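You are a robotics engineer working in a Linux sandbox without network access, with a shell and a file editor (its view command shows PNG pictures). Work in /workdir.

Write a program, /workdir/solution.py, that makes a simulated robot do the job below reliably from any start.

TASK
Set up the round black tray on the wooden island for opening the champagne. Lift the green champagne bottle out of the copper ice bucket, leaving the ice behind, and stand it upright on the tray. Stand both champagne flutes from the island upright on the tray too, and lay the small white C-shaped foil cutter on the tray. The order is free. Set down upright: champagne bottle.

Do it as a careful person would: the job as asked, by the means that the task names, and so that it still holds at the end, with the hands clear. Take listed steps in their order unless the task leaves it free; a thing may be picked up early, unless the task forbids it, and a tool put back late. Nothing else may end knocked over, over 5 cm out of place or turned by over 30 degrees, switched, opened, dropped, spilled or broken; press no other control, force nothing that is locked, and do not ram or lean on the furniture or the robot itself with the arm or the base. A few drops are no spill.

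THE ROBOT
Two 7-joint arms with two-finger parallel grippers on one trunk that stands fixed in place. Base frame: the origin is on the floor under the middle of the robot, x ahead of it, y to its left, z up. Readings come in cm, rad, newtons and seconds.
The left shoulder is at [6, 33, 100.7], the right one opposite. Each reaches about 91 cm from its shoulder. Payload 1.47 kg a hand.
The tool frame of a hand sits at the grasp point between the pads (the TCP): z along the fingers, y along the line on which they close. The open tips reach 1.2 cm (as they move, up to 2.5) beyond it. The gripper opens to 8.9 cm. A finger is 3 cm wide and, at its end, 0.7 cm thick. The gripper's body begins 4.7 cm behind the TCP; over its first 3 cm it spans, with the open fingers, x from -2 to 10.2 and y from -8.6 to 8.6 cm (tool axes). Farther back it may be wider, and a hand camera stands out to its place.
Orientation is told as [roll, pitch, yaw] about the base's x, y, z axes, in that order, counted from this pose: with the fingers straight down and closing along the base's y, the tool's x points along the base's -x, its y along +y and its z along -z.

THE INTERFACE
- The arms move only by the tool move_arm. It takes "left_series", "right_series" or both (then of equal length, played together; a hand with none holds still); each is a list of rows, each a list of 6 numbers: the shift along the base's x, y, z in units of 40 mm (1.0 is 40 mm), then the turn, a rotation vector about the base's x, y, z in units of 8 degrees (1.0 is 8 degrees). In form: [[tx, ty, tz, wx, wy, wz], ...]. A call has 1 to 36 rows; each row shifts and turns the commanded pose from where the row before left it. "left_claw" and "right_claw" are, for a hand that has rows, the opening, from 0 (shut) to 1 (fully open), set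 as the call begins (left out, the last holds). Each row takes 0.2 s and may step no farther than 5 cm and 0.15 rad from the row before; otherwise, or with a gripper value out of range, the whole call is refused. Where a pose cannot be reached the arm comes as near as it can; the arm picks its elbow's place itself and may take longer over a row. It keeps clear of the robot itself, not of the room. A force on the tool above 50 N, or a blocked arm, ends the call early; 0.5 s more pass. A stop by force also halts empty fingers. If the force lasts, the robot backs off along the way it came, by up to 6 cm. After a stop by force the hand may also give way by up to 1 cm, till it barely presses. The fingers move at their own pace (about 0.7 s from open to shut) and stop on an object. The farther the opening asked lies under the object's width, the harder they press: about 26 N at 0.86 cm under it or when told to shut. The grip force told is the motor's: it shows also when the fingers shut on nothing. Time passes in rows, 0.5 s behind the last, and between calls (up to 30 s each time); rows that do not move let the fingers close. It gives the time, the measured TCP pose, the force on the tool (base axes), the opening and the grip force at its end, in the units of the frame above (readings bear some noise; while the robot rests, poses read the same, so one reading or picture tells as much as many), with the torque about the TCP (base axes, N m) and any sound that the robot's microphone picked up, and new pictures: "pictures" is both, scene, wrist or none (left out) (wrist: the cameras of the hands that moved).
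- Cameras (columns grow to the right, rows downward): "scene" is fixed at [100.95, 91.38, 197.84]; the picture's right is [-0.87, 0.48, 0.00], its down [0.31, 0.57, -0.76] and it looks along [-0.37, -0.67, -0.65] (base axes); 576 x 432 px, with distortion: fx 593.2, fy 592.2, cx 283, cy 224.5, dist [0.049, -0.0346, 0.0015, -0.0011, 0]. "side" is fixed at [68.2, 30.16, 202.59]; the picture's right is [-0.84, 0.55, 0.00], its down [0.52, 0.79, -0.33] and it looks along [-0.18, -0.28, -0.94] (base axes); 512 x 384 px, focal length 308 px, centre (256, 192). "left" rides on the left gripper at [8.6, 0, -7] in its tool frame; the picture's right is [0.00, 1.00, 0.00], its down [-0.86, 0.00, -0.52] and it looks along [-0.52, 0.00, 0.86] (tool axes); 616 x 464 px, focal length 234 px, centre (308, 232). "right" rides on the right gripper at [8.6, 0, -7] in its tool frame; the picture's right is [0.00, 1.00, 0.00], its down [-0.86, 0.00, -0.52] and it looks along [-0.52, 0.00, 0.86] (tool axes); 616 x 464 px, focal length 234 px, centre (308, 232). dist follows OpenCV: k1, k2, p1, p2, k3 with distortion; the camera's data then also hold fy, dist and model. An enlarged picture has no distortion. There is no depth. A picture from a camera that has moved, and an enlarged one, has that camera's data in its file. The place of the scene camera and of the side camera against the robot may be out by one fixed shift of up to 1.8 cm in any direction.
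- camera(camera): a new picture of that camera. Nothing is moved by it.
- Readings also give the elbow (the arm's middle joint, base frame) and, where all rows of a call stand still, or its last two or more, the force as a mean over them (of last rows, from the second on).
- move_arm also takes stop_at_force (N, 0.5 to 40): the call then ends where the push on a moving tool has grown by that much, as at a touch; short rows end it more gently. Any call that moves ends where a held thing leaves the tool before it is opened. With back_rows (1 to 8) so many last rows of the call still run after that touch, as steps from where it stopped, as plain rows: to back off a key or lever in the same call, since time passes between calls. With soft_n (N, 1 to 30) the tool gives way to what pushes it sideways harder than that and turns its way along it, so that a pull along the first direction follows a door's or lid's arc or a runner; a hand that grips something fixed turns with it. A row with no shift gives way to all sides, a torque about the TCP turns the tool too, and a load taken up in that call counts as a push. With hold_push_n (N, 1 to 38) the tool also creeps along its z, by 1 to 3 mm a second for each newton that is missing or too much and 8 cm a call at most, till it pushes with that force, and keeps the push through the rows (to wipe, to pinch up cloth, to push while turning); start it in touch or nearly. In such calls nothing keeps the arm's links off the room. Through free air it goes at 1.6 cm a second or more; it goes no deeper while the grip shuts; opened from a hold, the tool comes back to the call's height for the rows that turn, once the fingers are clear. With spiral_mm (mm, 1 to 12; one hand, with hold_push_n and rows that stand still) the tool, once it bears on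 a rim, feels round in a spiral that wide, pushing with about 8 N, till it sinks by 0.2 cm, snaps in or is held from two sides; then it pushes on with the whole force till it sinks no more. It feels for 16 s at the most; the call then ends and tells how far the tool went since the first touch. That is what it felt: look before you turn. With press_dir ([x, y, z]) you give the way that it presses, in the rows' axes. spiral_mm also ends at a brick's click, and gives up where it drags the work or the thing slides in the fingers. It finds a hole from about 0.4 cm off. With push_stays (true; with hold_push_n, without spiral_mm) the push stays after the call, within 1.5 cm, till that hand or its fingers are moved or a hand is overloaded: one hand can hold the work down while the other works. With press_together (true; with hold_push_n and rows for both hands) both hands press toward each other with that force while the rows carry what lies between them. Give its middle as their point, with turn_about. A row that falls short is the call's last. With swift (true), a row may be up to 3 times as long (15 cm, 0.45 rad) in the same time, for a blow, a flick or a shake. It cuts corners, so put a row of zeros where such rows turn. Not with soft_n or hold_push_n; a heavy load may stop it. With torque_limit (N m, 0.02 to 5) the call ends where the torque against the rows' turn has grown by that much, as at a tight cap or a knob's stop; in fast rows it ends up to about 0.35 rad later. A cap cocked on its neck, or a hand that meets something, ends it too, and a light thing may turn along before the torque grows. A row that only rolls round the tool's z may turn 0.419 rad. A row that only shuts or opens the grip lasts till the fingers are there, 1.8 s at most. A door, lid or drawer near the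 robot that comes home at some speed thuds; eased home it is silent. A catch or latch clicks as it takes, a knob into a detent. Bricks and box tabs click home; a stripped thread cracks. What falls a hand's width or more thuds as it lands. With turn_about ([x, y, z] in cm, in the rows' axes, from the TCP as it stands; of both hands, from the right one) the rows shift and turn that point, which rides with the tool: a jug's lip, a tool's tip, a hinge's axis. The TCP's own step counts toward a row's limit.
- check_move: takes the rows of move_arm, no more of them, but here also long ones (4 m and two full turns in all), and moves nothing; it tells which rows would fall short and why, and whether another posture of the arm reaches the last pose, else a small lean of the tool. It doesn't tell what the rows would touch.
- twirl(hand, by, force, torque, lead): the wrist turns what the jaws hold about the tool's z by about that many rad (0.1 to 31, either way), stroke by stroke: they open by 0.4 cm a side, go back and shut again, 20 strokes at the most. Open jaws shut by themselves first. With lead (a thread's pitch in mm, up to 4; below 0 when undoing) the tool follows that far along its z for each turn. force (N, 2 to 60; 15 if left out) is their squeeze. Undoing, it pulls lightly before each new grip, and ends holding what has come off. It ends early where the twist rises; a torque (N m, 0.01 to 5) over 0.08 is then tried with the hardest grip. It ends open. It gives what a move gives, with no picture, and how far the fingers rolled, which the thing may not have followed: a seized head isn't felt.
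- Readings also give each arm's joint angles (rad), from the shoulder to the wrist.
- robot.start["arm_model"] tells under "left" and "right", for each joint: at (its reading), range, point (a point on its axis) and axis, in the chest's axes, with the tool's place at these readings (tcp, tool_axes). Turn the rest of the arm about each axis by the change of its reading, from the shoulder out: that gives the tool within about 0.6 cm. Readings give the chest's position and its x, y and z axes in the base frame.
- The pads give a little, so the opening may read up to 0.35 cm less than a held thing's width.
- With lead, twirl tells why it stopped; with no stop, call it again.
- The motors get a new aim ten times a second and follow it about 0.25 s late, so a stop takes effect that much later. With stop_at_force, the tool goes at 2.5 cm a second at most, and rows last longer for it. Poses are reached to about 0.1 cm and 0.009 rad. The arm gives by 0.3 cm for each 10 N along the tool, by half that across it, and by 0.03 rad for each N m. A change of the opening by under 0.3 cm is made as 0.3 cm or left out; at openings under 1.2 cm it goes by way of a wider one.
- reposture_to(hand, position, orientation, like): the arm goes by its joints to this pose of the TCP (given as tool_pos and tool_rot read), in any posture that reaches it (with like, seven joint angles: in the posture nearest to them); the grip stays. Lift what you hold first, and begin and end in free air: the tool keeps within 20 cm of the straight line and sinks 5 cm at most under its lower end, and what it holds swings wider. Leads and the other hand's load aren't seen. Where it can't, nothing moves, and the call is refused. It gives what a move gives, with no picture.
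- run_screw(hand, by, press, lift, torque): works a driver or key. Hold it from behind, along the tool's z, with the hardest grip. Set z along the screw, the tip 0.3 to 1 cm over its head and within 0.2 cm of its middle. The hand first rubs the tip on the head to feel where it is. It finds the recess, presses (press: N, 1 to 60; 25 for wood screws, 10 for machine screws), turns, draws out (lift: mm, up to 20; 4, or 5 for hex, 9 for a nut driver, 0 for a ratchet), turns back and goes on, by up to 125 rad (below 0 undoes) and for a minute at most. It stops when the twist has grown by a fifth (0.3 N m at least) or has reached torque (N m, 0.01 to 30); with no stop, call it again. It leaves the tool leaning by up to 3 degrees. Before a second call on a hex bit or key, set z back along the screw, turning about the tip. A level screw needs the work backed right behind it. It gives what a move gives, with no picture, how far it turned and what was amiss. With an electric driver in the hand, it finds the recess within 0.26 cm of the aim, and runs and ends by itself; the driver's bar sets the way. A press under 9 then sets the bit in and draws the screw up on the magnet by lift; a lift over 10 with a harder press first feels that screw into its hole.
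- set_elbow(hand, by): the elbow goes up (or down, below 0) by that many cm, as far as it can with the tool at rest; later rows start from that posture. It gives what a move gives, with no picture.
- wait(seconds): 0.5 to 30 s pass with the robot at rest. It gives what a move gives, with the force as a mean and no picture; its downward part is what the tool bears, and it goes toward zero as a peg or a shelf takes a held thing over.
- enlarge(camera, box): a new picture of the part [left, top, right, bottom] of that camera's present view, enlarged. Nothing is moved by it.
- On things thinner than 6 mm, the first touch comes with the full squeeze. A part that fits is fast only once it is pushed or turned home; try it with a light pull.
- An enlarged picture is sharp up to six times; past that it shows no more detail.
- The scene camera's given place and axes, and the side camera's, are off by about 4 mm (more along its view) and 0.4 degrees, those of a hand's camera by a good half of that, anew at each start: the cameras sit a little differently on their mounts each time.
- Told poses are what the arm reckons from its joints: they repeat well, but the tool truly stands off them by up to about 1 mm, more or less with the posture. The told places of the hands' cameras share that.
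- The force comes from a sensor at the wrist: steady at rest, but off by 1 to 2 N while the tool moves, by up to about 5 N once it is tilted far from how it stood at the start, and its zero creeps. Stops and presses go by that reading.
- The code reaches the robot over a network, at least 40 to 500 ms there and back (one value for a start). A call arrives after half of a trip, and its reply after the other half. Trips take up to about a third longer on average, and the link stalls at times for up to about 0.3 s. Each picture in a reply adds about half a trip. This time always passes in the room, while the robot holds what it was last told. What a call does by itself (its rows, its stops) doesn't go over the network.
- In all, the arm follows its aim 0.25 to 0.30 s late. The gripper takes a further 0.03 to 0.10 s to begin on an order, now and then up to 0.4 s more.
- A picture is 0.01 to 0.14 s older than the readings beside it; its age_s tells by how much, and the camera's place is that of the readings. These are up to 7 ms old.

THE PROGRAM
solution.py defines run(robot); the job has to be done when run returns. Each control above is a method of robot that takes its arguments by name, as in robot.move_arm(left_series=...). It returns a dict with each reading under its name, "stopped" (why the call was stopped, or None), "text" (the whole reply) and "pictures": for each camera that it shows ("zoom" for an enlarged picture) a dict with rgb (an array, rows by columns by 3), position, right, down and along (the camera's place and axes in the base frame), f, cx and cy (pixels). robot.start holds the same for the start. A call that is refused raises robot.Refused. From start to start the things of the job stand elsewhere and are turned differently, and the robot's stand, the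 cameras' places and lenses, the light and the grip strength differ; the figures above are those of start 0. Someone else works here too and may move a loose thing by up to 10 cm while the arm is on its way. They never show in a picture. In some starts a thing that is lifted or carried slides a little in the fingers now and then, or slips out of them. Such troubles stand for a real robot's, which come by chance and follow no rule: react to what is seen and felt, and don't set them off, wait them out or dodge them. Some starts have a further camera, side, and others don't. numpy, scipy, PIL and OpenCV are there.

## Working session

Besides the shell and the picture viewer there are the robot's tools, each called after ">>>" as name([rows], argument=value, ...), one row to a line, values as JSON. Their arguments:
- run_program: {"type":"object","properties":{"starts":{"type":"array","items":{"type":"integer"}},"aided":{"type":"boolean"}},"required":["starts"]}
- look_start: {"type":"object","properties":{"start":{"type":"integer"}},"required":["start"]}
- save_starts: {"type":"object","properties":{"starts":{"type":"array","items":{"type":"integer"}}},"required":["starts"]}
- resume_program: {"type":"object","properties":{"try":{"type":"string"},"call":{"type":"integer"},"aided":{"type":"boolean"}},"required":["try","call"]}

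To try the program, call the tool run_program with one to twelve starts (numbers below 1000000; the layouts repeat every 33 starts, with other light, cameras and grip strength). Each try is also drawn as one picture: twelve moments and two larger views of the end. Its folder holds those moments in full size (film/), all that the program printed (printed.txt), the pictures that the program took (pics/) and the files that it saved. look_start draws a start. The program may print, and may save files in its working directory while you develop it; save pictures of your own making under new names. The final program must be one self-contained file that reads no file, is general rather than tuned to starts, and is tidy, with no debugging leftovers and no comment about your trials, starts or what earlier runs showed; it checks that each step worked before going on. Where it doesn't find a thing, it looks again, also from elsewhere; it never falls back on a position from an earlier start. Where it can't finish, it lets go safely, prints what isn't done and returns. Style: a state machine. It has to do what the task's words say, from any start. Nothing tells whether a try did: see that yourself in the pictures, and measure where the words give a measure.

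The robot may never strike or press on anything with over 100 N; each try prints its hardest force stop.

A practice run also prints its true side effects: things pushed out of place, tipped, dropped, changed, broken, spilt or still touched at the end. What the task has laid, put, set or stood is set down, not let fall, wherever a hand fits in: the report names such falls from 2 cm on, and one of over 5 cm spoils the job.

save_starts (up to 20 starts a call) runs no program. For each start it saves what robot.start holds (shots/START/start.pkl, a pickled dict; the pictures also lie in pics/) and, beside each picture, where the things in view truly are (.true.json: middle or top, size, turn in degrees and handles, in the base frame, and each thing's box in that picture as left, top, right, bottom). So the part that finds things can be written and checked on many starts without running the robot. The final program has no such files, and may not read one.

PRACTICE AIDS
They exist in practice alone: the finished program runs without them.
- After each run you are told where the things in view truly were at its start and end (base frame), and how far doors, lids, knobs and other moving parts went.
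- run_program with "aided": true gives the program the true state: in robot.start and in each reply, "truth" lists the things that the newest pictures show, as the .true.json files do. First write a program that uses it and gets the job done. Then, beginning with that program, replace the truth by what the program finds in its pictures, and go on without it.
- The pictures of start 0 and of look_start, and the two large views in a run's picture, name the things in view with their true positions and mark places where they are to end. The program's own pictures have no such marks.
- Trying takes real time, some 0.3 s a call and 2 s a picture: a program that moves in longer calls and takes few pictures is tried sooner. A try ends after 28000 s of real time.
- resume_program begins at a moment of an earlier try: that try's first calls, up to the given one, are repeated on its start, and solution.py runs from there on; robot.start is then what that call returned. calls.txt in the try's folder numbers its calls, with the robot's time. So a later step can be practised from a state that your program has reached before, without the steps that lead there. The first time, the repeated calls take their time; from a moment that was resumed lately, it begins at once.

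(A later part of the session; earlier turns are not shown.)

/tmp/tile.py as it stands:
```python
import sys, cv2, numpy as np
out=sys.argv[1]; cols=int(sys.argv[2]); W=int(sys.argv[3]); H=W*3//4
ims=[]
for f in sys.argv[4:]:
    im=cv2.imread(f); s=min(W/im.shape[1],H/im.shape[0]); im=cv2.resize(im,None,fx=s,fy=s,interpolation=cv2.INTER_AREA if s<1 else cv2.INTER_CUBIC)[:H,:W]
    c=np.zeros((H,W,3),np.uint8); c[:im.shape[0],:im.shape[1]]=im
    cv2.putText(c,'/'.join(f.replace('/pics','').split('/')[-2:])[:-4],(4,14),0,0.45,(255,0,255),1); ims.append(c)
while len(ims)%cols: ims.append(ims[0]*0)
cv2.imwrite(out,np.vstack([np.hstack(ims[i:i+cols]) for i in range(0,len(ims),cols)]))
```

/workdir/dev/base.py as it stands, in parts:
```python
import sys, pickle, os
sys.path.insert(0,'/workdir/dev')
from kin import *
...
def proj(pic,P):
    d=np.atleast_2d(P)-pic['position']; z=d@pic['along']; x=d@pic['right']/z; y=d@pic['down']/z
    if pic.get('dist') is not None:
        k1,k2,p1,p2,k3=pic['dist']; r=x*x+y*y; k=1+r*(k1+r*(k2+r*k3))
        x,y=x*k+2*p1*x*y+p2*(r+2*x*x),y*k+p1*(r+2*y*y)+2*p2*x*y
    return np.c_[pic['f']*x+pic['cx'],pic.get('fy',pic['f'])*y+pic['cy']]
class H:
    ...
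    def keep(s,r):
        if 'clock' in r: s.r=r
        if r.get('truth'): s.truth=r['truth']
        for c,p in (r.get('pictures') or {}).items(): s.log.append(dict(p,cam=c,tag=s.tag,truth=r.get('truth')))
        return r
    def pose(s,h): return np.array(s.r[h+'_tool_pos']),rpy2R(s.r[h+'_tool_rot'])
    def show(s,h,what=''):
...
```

```bash
cd /workdir; grep -v "^left_\|^right_\|^chest" runs/006_start0/printed.txt | sed -E "s/\"(left|right) joints allow[^\"]*\"//; s/stopped in row.*/STOP/" | cut -c1-260
```

```text
           t=1.7 p=[35.02, -19.95, 127.0] rot=[0.002, -0.002, -0.002] F=[0.4, 0.3, -0.4] T=[-0.04, 0.06, 0.0] gap=8.88 g=0.1 q=[ 0.74 -0.31 -0.21  1.44 -0.07  2.   -2.64]  []
           t=3.7 p=[29.98, 28.09, 127.02] rot=[-0.002, 0.0, 0.0] F=[-0.2, -0.2, -0.1] T=[0.03, -0.04, 0.0] gap=8.88 g=0.0 q=[ 1.1  -0.61 -0.41  1.58 -0.27  2.12 -2.52]  []
clock: 3.7
left joints allow a turn about the tool's z of: [1.571, -6.283]
roll       t=6.0 p=[34.99, -19.94, 126.96] rot=[0.0, -0.004, 3.138] F=[0.0, 0.2, 0.0] T=[-0.02, 0.01, 0.0] gap=8.88 g=0.1 q=[ 0.21 -0.3   0.15  1.44  0.05  2.01  0.37]  []
clock: 6.0
right joints allow a turn about the tool's z of: [2.793, -3.665]
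roll       t=8.4 p=[30.01, 28.04, 126.97] rot=[0.0, -0.003, -3.14] F=[-0.2, 0.0, 0.1] T=[0.01, -0.03, 0.0] gap=8.88 g=0.1 q=[ 0.16 -0.51  0.02  1.59  0.01  2.06  0.19]  []
           t=11.6 p=[44.97, -30.03, 135.01] rot=[0.005, 0.874, -3.137] F=[0.1, 0.2, -0.1] T=[0.04, 0.02, 0.02] gap=8.88 g=0.1 q=[ 0.18 -0.69 -0.03  1.93 -0.16  1.04  0.17]  []
           t=14.7 p=[45.0, 30.04, 135.02] rot=[-0.003, 0.875, 3.136] F=[-0.4, 0.7, -0.4] T=[-0.07, -0.11, -0.09] gap=8.88 g=0.1 q=[ 0.14 -0.69 -0.01  1.93 -0.12  1.03  0.14]  []
           t=17.1 p=[54.26, -33.95, 123.99] rot=[-0.025, 1.37, 3.122] F=[-0.1, 0.2, 0.1] T=[0.07, 0.06, 0.05] gap=8.88 g=0.0 q=[ 0.02 -0.59 -0.1   2.56 -0.28 -0.21  0.22]  []
{'stopped': None, 'text': 'right hand would fall short: row 1, 2 (row 1: the arm is stretched; short by 1.1 cm and 0.0 rad; no clear posture reaches the last pose from here)', 'right hand would fall short': 'row 1, 2 (row 1: the arm is stretched; short by 1.1 
           t=19.5 p=[62.09, -34.09, 122.45] rot=[-0.005, 1.375, 3.131] F=[0.0, 0.0, 0.0] T=[0.07, 0.03, 0.06] gap=8.88 g=0.0 q=[-0.08 -0.28  0.    2.37 -0.22 -0.33  0.2 ]  []
grip0.00   t=21.2 p=[62.09, -34.06, 122.46] rot=[0.002, 1.375, 3.138] F=[-0.3, 0.3, -0.1] T=[0.02, -0.02, 0.08] gap=3.6 g=26.0 q=[-0.08 -0.28  0.    2.37 -0.22 -0.34  0.2 ]  []
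lift       t=23.5 p=[62.05, -34.03, 124.32] rot=[-0.005, 1.361, 3.131] F=[0.0, -0.3, -13.0] T=[0.08, -0.04, 0.1] gap=3.56 g=26.5 q=[-0.02 -0.3  -0.05  2.33 -0.25 -0.25  0.21]  []
           t=24.8 p=[62.06, -34.02, 124.34] rot=[-0.005, 1.363, 3.131] F=[0.1, 0.0, -12.9] T=[0.07, 0.01, 0.07] gap=3.56 g=26.1 q=[-0.02 -0.3  -0.05  2.33 -0.25 -0.25  0.21]  
lift       t=28.6 p=[62.11, -33.99, 138.42] rot=[-0.007, 1.366, 3.138] F=[0.3, 0.0, -13.0] T=[0.07, 0.0, 0.06] gap=3.56 g=25.6 q=[ 0.23 -0.33 -0.22  1.94 -0.19  0.15  0.12]  []
over       t=33.6 p=[71.97, -3.95, 138.49] rot=[-0.011, 1.373, -2.749] F=[-0.5, -0.1, -12.3] T=[0.07, 0.05, 0.06] gap=3.56 g=25.8 q=[ 0.4   0.24  0.02  1.32 -0.07  0.2   0.06]  []
down       t=37.8 p=[71.98, -4.01, 116.15] rot=[0.019, 1.366, -2.723] F=[-0.5, 0.0, -12.8] T=[0.07, 0.06, 0.04] gap=3.52 g=26.0 q=[ 0.6   0.31 -0.23  1.87 -0.09 -0.41  0.14]  []
           t=39.3 p=[72.04, -4.01, 116.15] rot=[0.021, 1.366, -2.721] F=[-0.2, -0.2, -12.6] T=[0.07, 0.04, 0.05] gap=3.52 g=25.8 q=[ 0.6   0.31 -0.23  1.87 -0.09 -0.41  0.14]  
touch      t=42.9 p=[71.92, -3.94, 114.25] rot=[0.01, 1.381, -2.732] F=[-0.1, 1.2, -5.1] T=[0.11, 0.01, 0.07] gap=3.52 g=26.1 q=[ 0.55  0.34 -0.16  1.9  -0.02 -0.48  0.07] STOP
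           t=44.2 p=[71.93, -3.99, 114.26] rot=[0.0, 1.381, -2.742] F=[-0.1, 0.9, -6.9] T=[0.11, 0.02, 0.07] gap=3.52 g=25.7 q=[ 0.55  0.34 -0.15  1.9  -0.03 -0.48  0.07]  
grip1.00   t=47.0 p=[71.93, -3.99, 113.8] rot=[-0.012, 1.379, -2.754] F=[-0.1, -0.2, 0.1] T=[0.07, 0.06, 0.07] gap=8.88 g=0.2 q=[ 0.55  0.35 -0.15  1.9  -0.02 -0.48  0.07]  []
           t=49.5 p=[61.21, -8.65, 116.62] rot=[0.019, 1.375, -2.723] F=[0.0, -0.2, 0.0] T=[0.07, 0.06, 0.08] gap=8.88 g=0.1 q=[ 0.62 -0.06 -0.17  2.33  0.11 -0.51 -0.1 ]  []
           t=53.8 p=[40.03, -30.02, 135.04] rot=[0.004, 1.073, -2.74] F=[-0.2, -0.2, -0.1] T=[0.07, 0.02, 0.04] gap=8.88 g=0.0 q=[ 0.37 -0.97 -0.22  2.17  0.06  0.87 -0.27]  []
           t=56.3 p=[48.05, 39.01, 127.57] rot=[0.0, 1.019, -3.023] F=[-0.5, 0.6, -0.2] T=[-0.04, -0.1, -0.1] gap=8.88 g=0.1 q=[ 0.05 -0.78 -0.14  2.31 -0.2   0.59  0.12]  []
           t=58.0 p=[51.93, 39.05, 120.65] rot=[0.0, 1.017, -3.025] F=[-0.1, 0.6, -0.4] T=[-0.03, -0.09, -0.09] gap=8.88 g=0.1 q=[ 0.03 -0.67 -0.14  2.45 -0.22  0.34  0.15]  []
           t=60.4 p=[56.05, 38.88, 113.55] rot=[-0.002, 1.028, -3.026] F=[-0.3, 0.1, 0.1] T=[-0.01, -0.04, -0.03] gap=8.88 g=0.0 q=[-0.03 -0.47 -0.12  2.53 -0.25  0.05  0.19]  []
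grip0.50   t=62.0 p=[56.09, 38.93, 113.6] rot=[-0.002, 1.028, -3.018] F=[-0.7, 0.5, 0.0] T=[-0.03, -0.07, -0.06] gap=5.64 g=26.3 q=[-0.04 -0.47 -0.1   2.52 -0.25  0.06  0.21]  []
lift       t=64.4 p=[55.97, 38.94, 117.61] rot=[0.0, 1.016, -3.024] F=[-0.6, 0.4, -1.9] T=[-0.03, -0.12, -0.08] gap=5.64 g=26.0 q=[ 0.02 -0.5  -0.14  2.43 -0.22  0.2   0.16]  []
           t=65.8 p=[55.97, 38.97, 117.57] rot=[0.0, 1.016, -3.024] F=[-0.6, 0.5, -1.8] T=[-0.03, -0.11, -0.09] gap=5.64 g=25.7 q=[ 0.02 -0.5  -0.14  2.43 -0.22  0.2   0.16]  
via        t=69.7 p=[70.98, 13.95, 117.51] rot=[0.007, 1.028, 2.821] F=[-0.6, 1.0, -1.8] T=[-0.07, -0.09, -0.09] gap=5.64 g=25.3 q=[ 0.36  0.1  -0.07  1.85  0.2   0.17 -0.2 ]  []
over       t=71.7 p=[80.95, 8.13, 117.67] rot=[-0.012, 1.018, 2.815] F=[-0.6, 1.1, -1.4] T=[-0.08, -0.07, -0.1] gap=5.56 g=25.7 q=[ 0.41  0.51 -0.11  1.27  0.1   0.35 -0.06]  []
touch      t=76.6 p=[80.97, 7.98, 114.08] rot=[0.005, 1.017, 2.82] F=[0.0, 1.0, -0.2] T=[-0.11, -0.1, -0.1] gap=5.56 g=26.0 q=[ 0.39  0.52 -0.08  1.36  0.12  0.25 -0.09] STOP
           t=77.9 p=[80.97, 7.99, 114.08] rot=[0.007, 1.018, 2.822] F=[-0.2, 0.9, -0.3] T=[-0.09, -0.08, -0.08] gap=5.56 g=25.7 q=[ 0.39  0.52 -0.08  1.36  0.12  0.25 -0.09]  
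grip1.00   t=79.5 p=[80.97, 7.99, 114.08] rot=[0.007, 1.018, 2.822] F=[-0.3, 0.9, -0.1] T=[-0.07, -0.05, -0.1] gap=8.88 g=0.0 q=[ 0.39  0.52 -0.08  1.36  0.12  0.25 -0.09]  []
           t=81.9 p=[77.94, 9.03, 126.05] rot=[0.005, 1.019, 2.831] F=[-0.6, 0.9, -0.2] T=[-0.07, -0.09, -0.09] gap=8.88 g=0.0 q=[ 0.41  0.41 -0.11  1.19  0.07  0.53 -0.03]  []
           t=85.9 p=[67.43, 37.39, 127.57] rot=[-0.005, 1.023, -3.088] F=[-0.2, 0.5, -0.2] T=[-0.03, -0.07, -0.08] gap=8.88 g=0.1 q=[ 0.24 -0.13 -0.29  1.82 -0.06  0.43  0.02]  []
           t=87.7 p=[71.44, 37.39, 120.65] rot=[-0.005, 1.021, -3.079] F=[-0.6, 0.6, -0.1] T=[-0.04, -0.09, -0.1] gap=8.88 g=0.0 q=[ 0.24  0.01 -0.3   1.86  0.01  0.24 -0.01]  []
           t=90.0 p=[75.38, 37.35, 113.56] rot=[-0.003, 1.021, -3.079] F=[-0.3, 0.3, 0.0] T=[-0.01, -0.05, -0.05] gap=8.88 g=0.0 q=[ 0.18  0.19 -0.24  1.85  0.18  0.08 -0.13]  []
grip0.50   t=91.7 p=[75.38, 37.34, 113.53] rot=[0.005, 1.019, -3.079] F=[-0.9, 0.4, -0.1] T=[-0.04, -0.1, -0.07] gap=5.68 g=26.2 q=[ 0.16  0.19 -0.22  1.85  0.21  0.09 -0.17]  []
lift       t=94.0 p=[75.43, 37.4, 117.69] rot=[0.003, 1.017, -3.071] F=[-0.6, 0.8, -1.9] T=[-0.04, -0.13, -0.12] gap=5.68 g=25.8 q=[ 0.19  0.16 -0.27  1.77  0.12  0.2  -0.09]  []
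           t=95.4 p=[75.43, 37.4, 117.67] rot=[0.003, 1.017, -3.071] F=[-0.5, 0.7, -1.9] T=[-0.04, -0.1, -0.11] gap=5.68 g=25.5 q=[ 0.19  0.16 -0.27  1.77  0.12  0.2  -0.09]  
via        t=98.4 p=[62.93, 20.96, 117.54] rot=[-0.004, 1.03, 2.873] F=[-0.5, 0.5, -1.6] T=[-0.04, -0.07, -0.07] gap=5.52 g=25.5 q=[ 0.39 -0.23 -0.17  2.2   0.09  0.13 -0.14]  []
over       t=100.6 p=[72.99, 15.11, 117.6] rot=[-0.002, 1.019, 2.876] F=[-0.7, 1.1, -1.2] T=[-0.06, -0.03, -0.1] gap=5.52 g=25.4 q=[ 0.4   0.15 -0.14  1.78  0.08  0.19 -0.06]  []
touch      t=105.5 p=[73.0, 14.98, 114.13] rot=[-0.002, 1.021, 2.876] F=[-0.4, 0.6, 0.3] T=[-0.04, -0.09, -0.08] gap=5.52 g=25.9 q=[ 0.39  0.17 -0.13  1.85  0.1   0.1  -0.08] STOP
           t=106.8 p=[73.0, 14.98, 114.13] rot=[-0.002, 1.021, 2.876] F=[-0.3, 0.4, 0.0] T=[-0.04, -0.14, -0.06] gap=5.52 g=25.4 q=[ 0.39  0.17 -0.13  1.85  0.1   0.1  -0.08]  
grip1.00   t=108.1 p=[73.0, 14.97, 114.13] rot=[-0.002, 1.021, 2.876] F=[-0.6, 0.7, 0.3] T=[-0.04, -0.02, -0.07] gap=8.84 g=0.0 q=[ 0.39  0.17 -0.13  1.85  0.1   0.1  -0.08]  []
           t=110.5 p=[69.93, 16.03, 126.16] rot=[-0.002, 1.021, 2.876] F=[-0.3, 1.0, -0.1] T=[-0.07, -0.05, -0.12] gap=8.84 g=0.1 q=[ 0.4   0.03 -0.14  1.68  0.02  0.41 -0.02]  []
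           t=113.9 p=[50.79, 24.56, 124.96] rot=[0.002, 0.37, -2.639] F=[-0.5, 0.0, 0.4] T=[-0.01, -0.06, -0.02] gap=8.84 g=0.1 q=[ 0.36 -0.17 -0.03  1.5  -0.28  1.55  0.81]  []
           t=117.7 p=[55.84, 19.59, 104.96] rot=[0.0, -0.007, -1.566] F=[-0.1, 0.0, 0.3] T=[-0.01, -0.01, 0.0] gap=8.84 g=0.1 q=[ 0.3   0.13 -0.04  1.65  0.01  1.36  1.83]  []
           t=119.6 p=[55.83, 19.57, 95.01] rot=[-0.002, 0.003, -1.573] F=[0.2, 0.1, 0.4] T=[-0.01, 0.03, 0.0] gap=8.84 g=0.1 q=[ 0.3   0.17 -0.04  1.88  0.    1.09  1.83]  []
           t=121.1 p=[55.8, 19.6, 90.99] rot=[-0.004, 0.003, -1.573] F=[-0.1, 0.0, 0.2] T=[0.0, -0.02, -0.01] gap=8.84 g=0.0 q=[ 0.3   0.21 -0.04  1.95  0.01  0.99  1.83]  []
touch      t=124.1 p=[55.77, 19.62, 89.24] rot=[0.002, 0.0, -1.573] F=[-0.2, 0.5, 0.3] T=[-0.08, -0.03, 0.0] gap=8.84 g=0.0 q=[ 0.3   0.23 -0.04  1.98  0.01  0.93  1.83] STOP
           t=125.1 p=[55.73, 19.63, 90.26] rot=[0.002, 0.0, -1.573] F=[-0.5, 0.1, -0.2] T=[-0.02, -0.07, 0.0] gap=8.84 g=0.1 q=[ 0.3   0.21 -0.04  1.97  0.01  0.96  1.83]  []
grip0.30   t=126.8 p=[55.73, 19.6, 90.31] rot=[0.0, 0.0, -1.573] F=[-0.3, -0.1, 2.2] T=[-0.05, 0.03, -0.01] gap=4.72 g=25.5 q=[ 0.3   0.21 -0.04  1.96  0.01  0.96  1.83]  [, 'heard: thud']
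           t=128.4 p=[55.85, 19.62, 94.98] rot=[0.002, 0.0, -1.573] F=[-0.3, 0.4, -0.5] T=[-0.07, -0.05, 0.0] gap=4.72 g=25.5 q=[ 0.3   0.17 -0.04  1.89  0.01  1.09  1.83]  []
           t=131.0 p=[64.01, 6.98, 94.91] rot=[0.0, 0.0, -1.564] F=[-0.3, -0.1, -0.3] T=[0.02, -0.04, 0.01] gap=4.72 g=25.7 q=[ 0.42  0.6   0.01  1.26 -0.01  1.28  2.  ]  []
touch      t=136.1 p=[64.0, 6.98, 90.92] rot=[0.0, 0.0, -1.573] F=[-0.5, 0.5, 0.6] T=[-0.04, -0.05, -0.01] gap=4.72 g=26.6 q=[ 0.42  0.62  0.01  1.34 -0.01  1.18  1.99] STOP
grip1.00   t=137.7 p=[64.0, 6.96, 90.91] rot=[0.0, 0.0, -1.573] F=[-0.4, 0.2, 0.3] T=[-0.03, -0.06, 0.0] gap=8.88 g=0.1 q=[ 0.42  0.62  0.01  1.34 -0.01  1.18  1.99]  []
           t=140.3 p=[60.99, 6.98, 105.06] rot=[0.002, 0.0, -1.573] F=[-0.1, 0.0, 0.3] T=[0.0, -0.01, -0.01] gap=8.88 g=0.1 q=[ 0.44  0.5   0.01  1.13 -0.    1.51  2.01]  []
```

View /workdir/runs/006_start0/film.png

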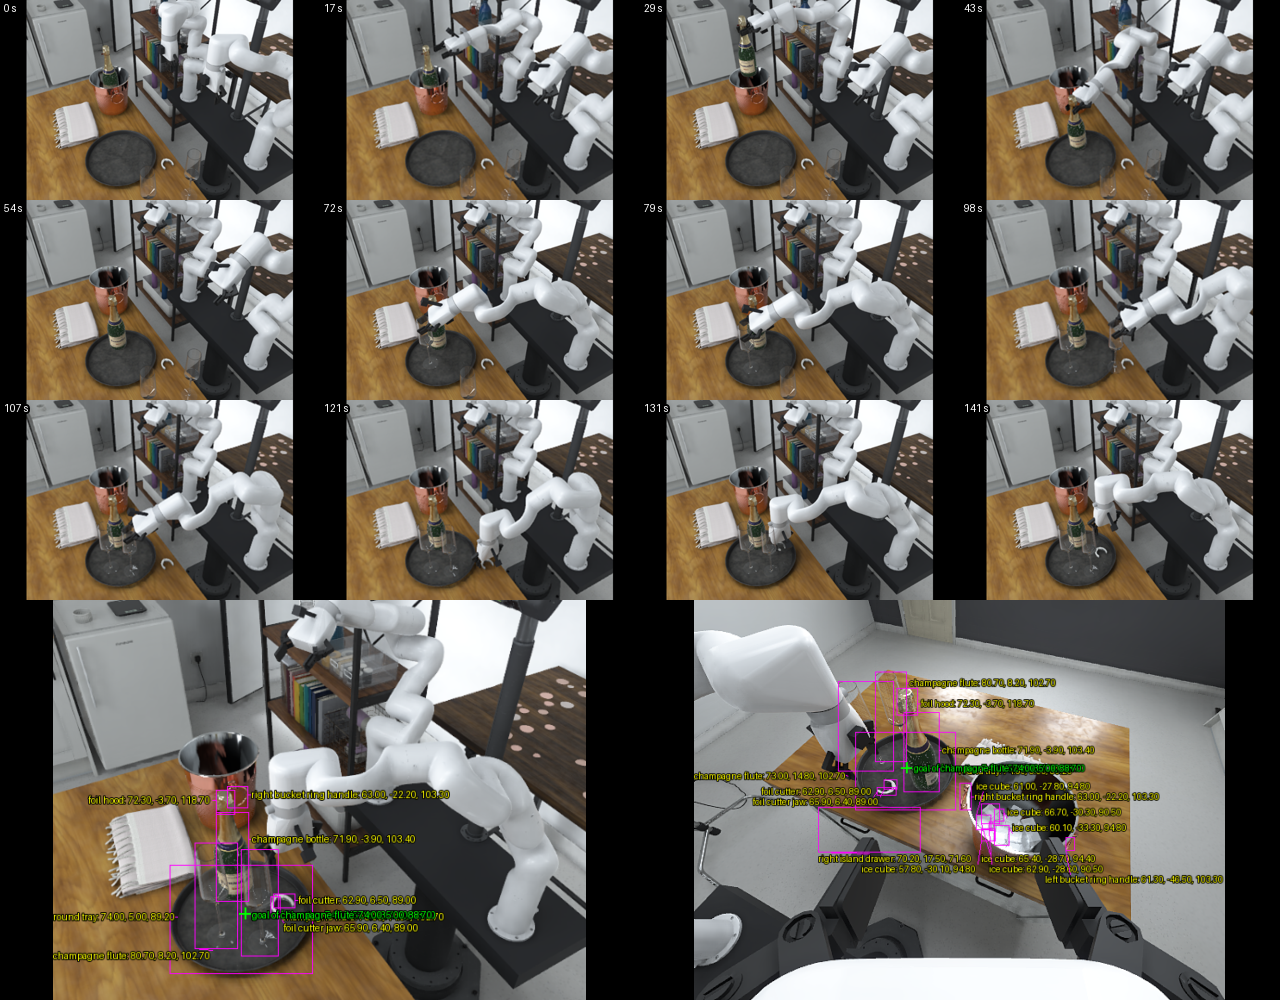

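```bash
cd /workdir; ls runs/006_start0/pics/*.png | grep -v 000_ | grep -v "scene\|side" | wc -l; python3 /tmp/tile.py /tmp/v/a.png 4 480 $(ls runs/006_start0/pics/*.png | grep -v 000_ | grep -v "scene\|side" | head -16);  python3 /tmp/tile.py /tmp/v/b.png 4 480 $(ls runs/006_start0/pics/*.png | grep -v 000_ | grep -v "scene\|side" | tail -14); ls runs/006_start0/pics/ | grep png | tr '\n' ' '
```

```text
29
000_left.png 000_right.png 000_scene.png 000_side.png 009_right.png 012_right.png 013_right.png 017_right.png 017_scene.png 018_right.png 018_scene.png 019_right.png 019_scene.png 024_right.png 024_scene.png 026_right.png 026_scene.png 028_left.png 029_left.png 031_left.png 032_left.png 036_left.png 036_scene.png 040_left.png 040_scene.png 044_left.png 045_left.png 046_left.png 048_left.png 052_left.png 052_scene.png 056_left.png 056_scene.png 060_left.png 061_left.png 062_left.png 065_left.png 066_left.png 067_left.png 067_scene.png 068_left.png 068_scene.png 070_left.png 070_scene.png 071_left.png 071_scene.png 
```

View /tmp/v/a.png

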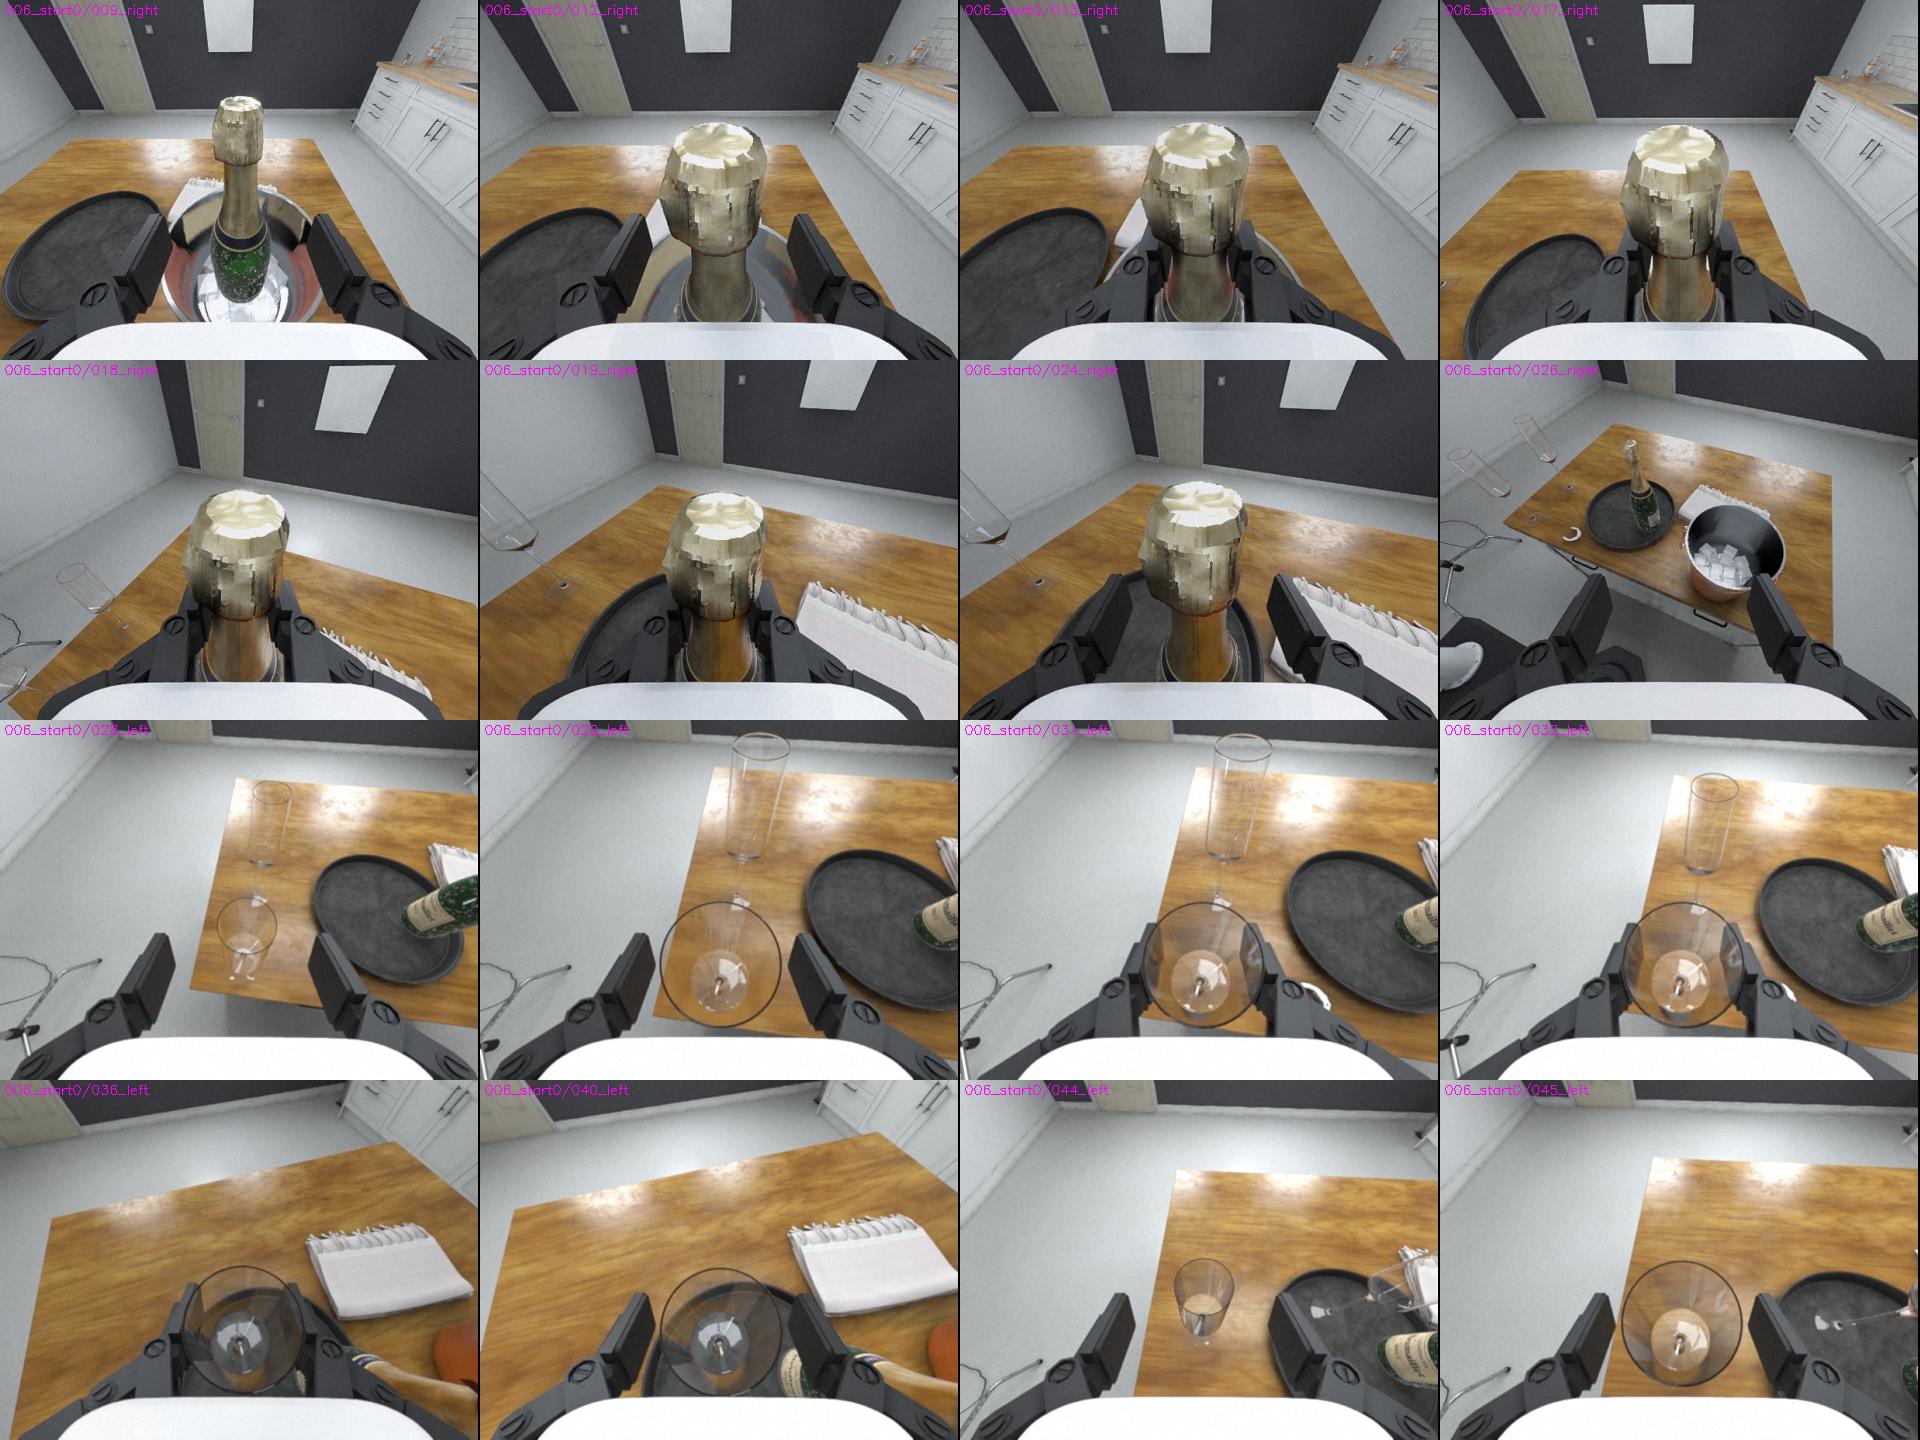

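View /tmp/v/b.png

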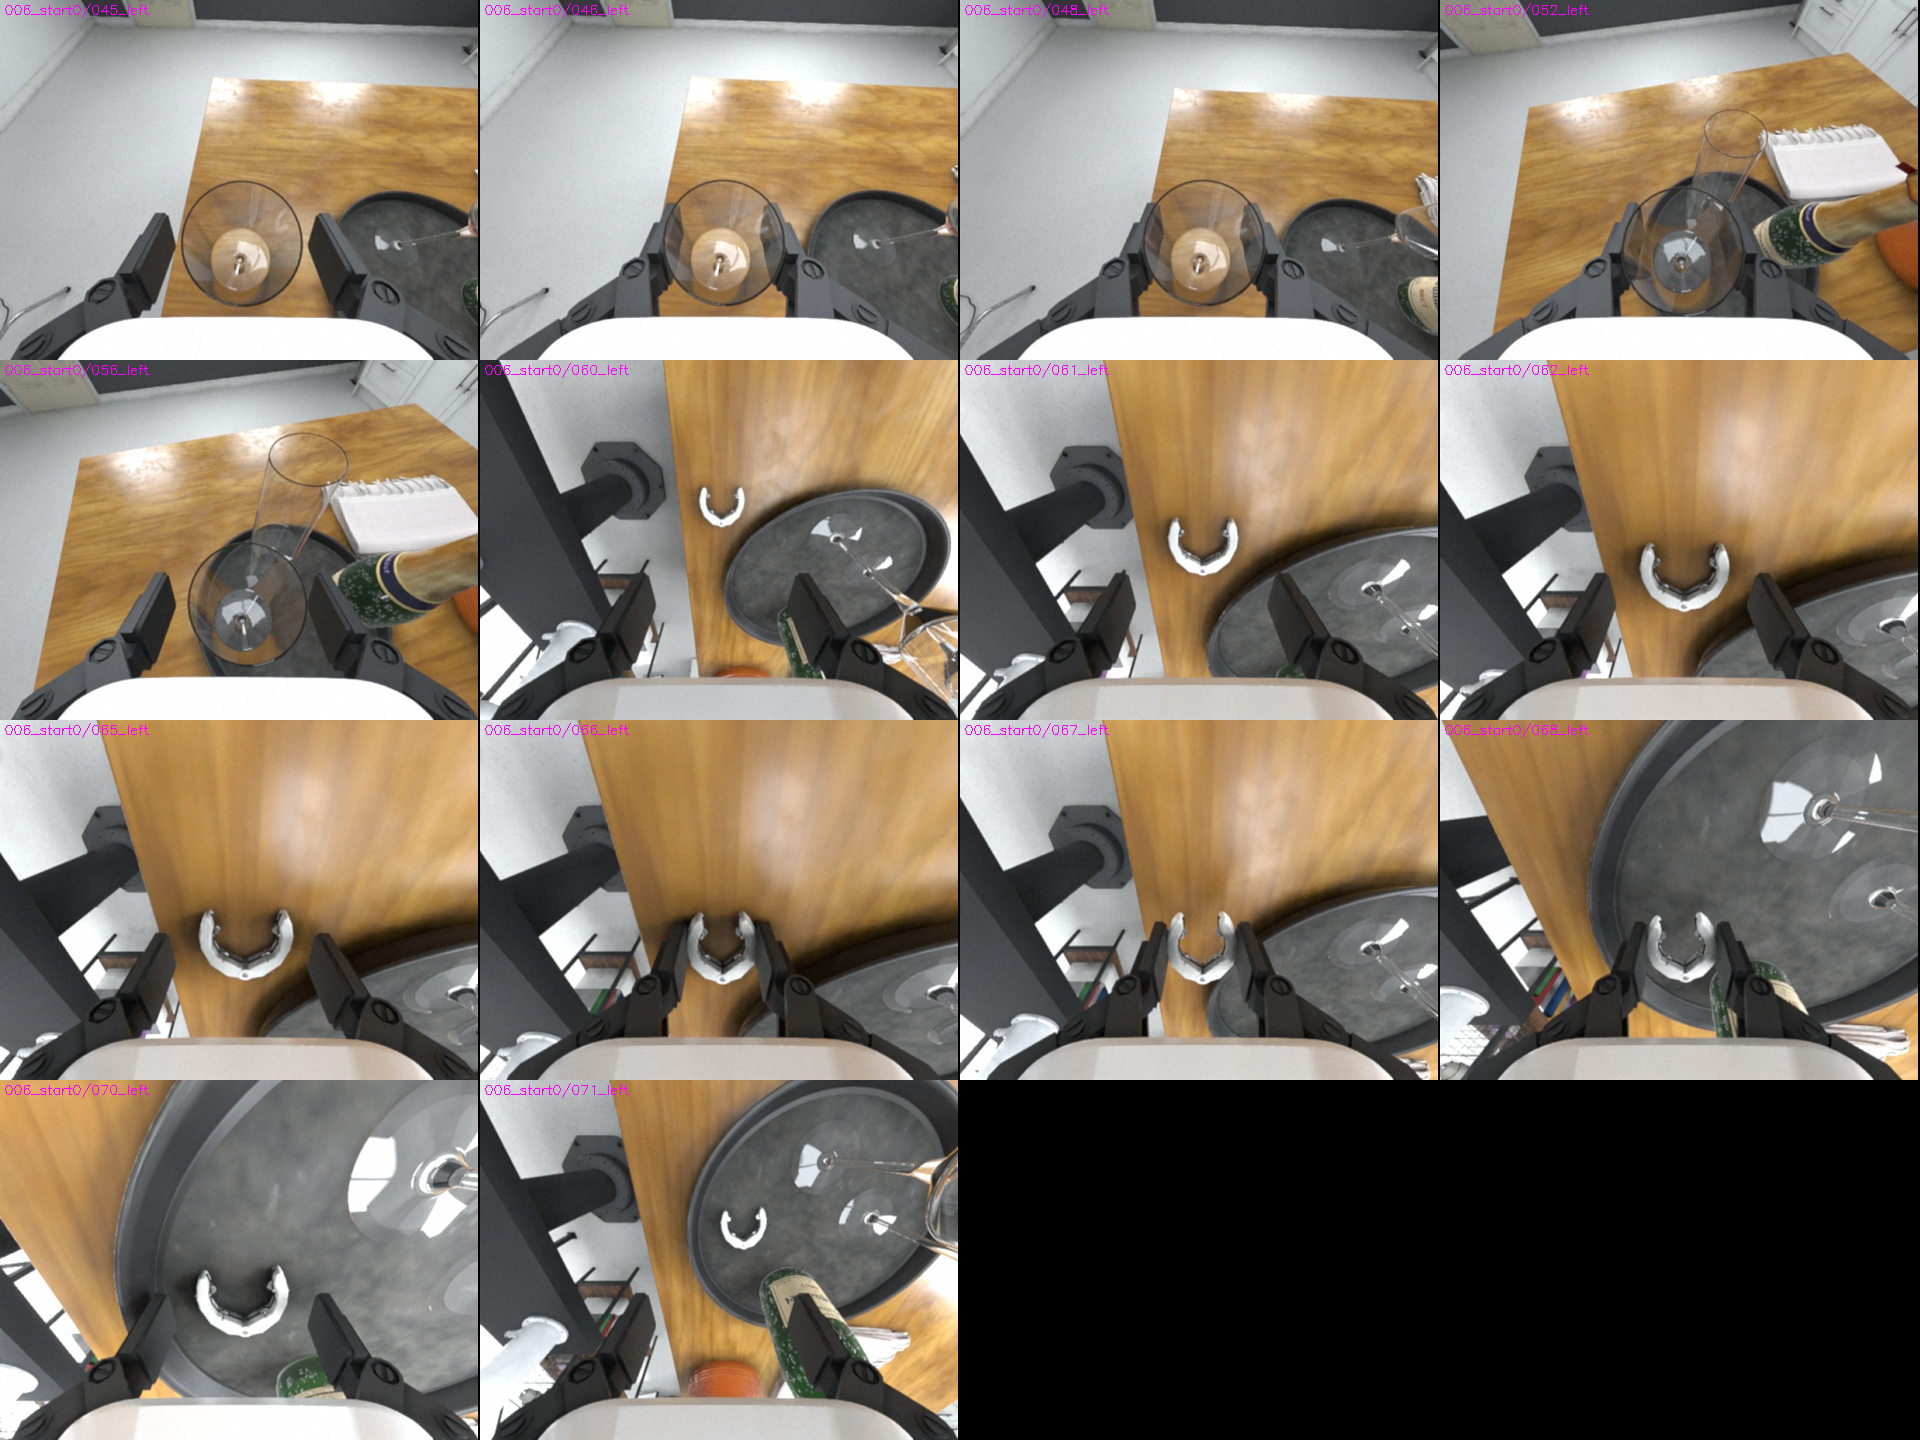

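```bash
cd /workdir; cat > /tmp/hand.py <<'E'
import sys; sys.path.insert(0,'/workdir/dev')
from base import *
out=[]
for s in range(40):
    d=pickle.load(open(f'shots/{s}/start.pkl','rb'))
    print(s,d['left_joint angles'],d['right_joint angles']) if s in (0,5,11,13,23,30,33) else None
for s,hand,plane in [(26,'right','x'),(13,'right','x'),(25,'left','x'),(24,'left','x'),(17,'right','y'),(17,'left','y'),(4,'right','y'),(34,'left','y')]:
    d=pickle.load(open(f'shots/{s}/start.pkl','rb')); pic=d['pictures']['scene']
    P=np.array(d[hand+'_tool_pos']); S=14
    a,z=np.meshgrid(np.arange(-16,16,1/S),np.arange(35,-5,-1/S))
    Q=P+np.c_[a.ravel()*(plane=='x'),a.ravel()*(plane=='y'),z.ravel()]
    uv=proj(pic,Q).astype(np.float32)-.5
    im=cv2.remap(pic['rgb'][:,:,::-1].copy(),uv[:,0].reshape(a.shape),uv[:,1].reshape(a.shape),cv2.INTER_CUBIC)
    for zz in range(-5,35,5):
        for x in range(-15,16,5): cv2.circle(im,(int((x+16)*S),int((35-zz)*S)),4 if x==zz==0 else 2,(255,0,255),-1)
    cv2.putText(im,f'{s} {plane} {pic["position"]-P}',(5,15),0,.5,(255,0,0))
    out.append(im)
cv2.imwrite('/tmp/v/a.png',np.vstack([np.hstack(out[:4]),np.hstack(out[4:])]))
E
python3 /tmp/hand.py
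```

```text
0 [1.154, -0.464, -0.433, 1.653, -0.201, 1.909, -2.445] [0.782, -0.187, -0.15, 1.468, -0.028, 1.857, -2.513]
5 [1.176, -0.421, -0.45, 1.621, -0.188, 1.897, -2.442] [0.747, -0.251, 0.012, 1.429, 0.003, 1.963, -2.381]
11 [0.703, -0.086, 0.112, 1.21, 0.01, 2.016, -2.323] [1.262, -0.6, -0.464, 1.712, -0.278, 1.965, -2.381]
13 [0.983, -0.326, -0.202, 1.187, -0.086, 2.274, -2.407] [0.737, -0.148, 0.061, 1.314, 0.009, 1.974, -2.34]
23 [0.761, -0.209, -0.14, 1.489, -0.031, 1.859, -2.525] [1.251, -0.49, -0.483, 1.653, -0.234, 1.922, -2.407]
30 [1.072, -0.534, -0.38, 1.707, -0.204, 1.932, -2.475] [-0.904, -0.122, 0.255, 1.401, 0.033, 1.857, 2.501]
33 [1.026, -0.405, -0.37, 1.428, -0.162, 2.091, -2.548] [0.625, -0.021, 0.07, 1.295, 0.002, 1.868, -2.447]
```

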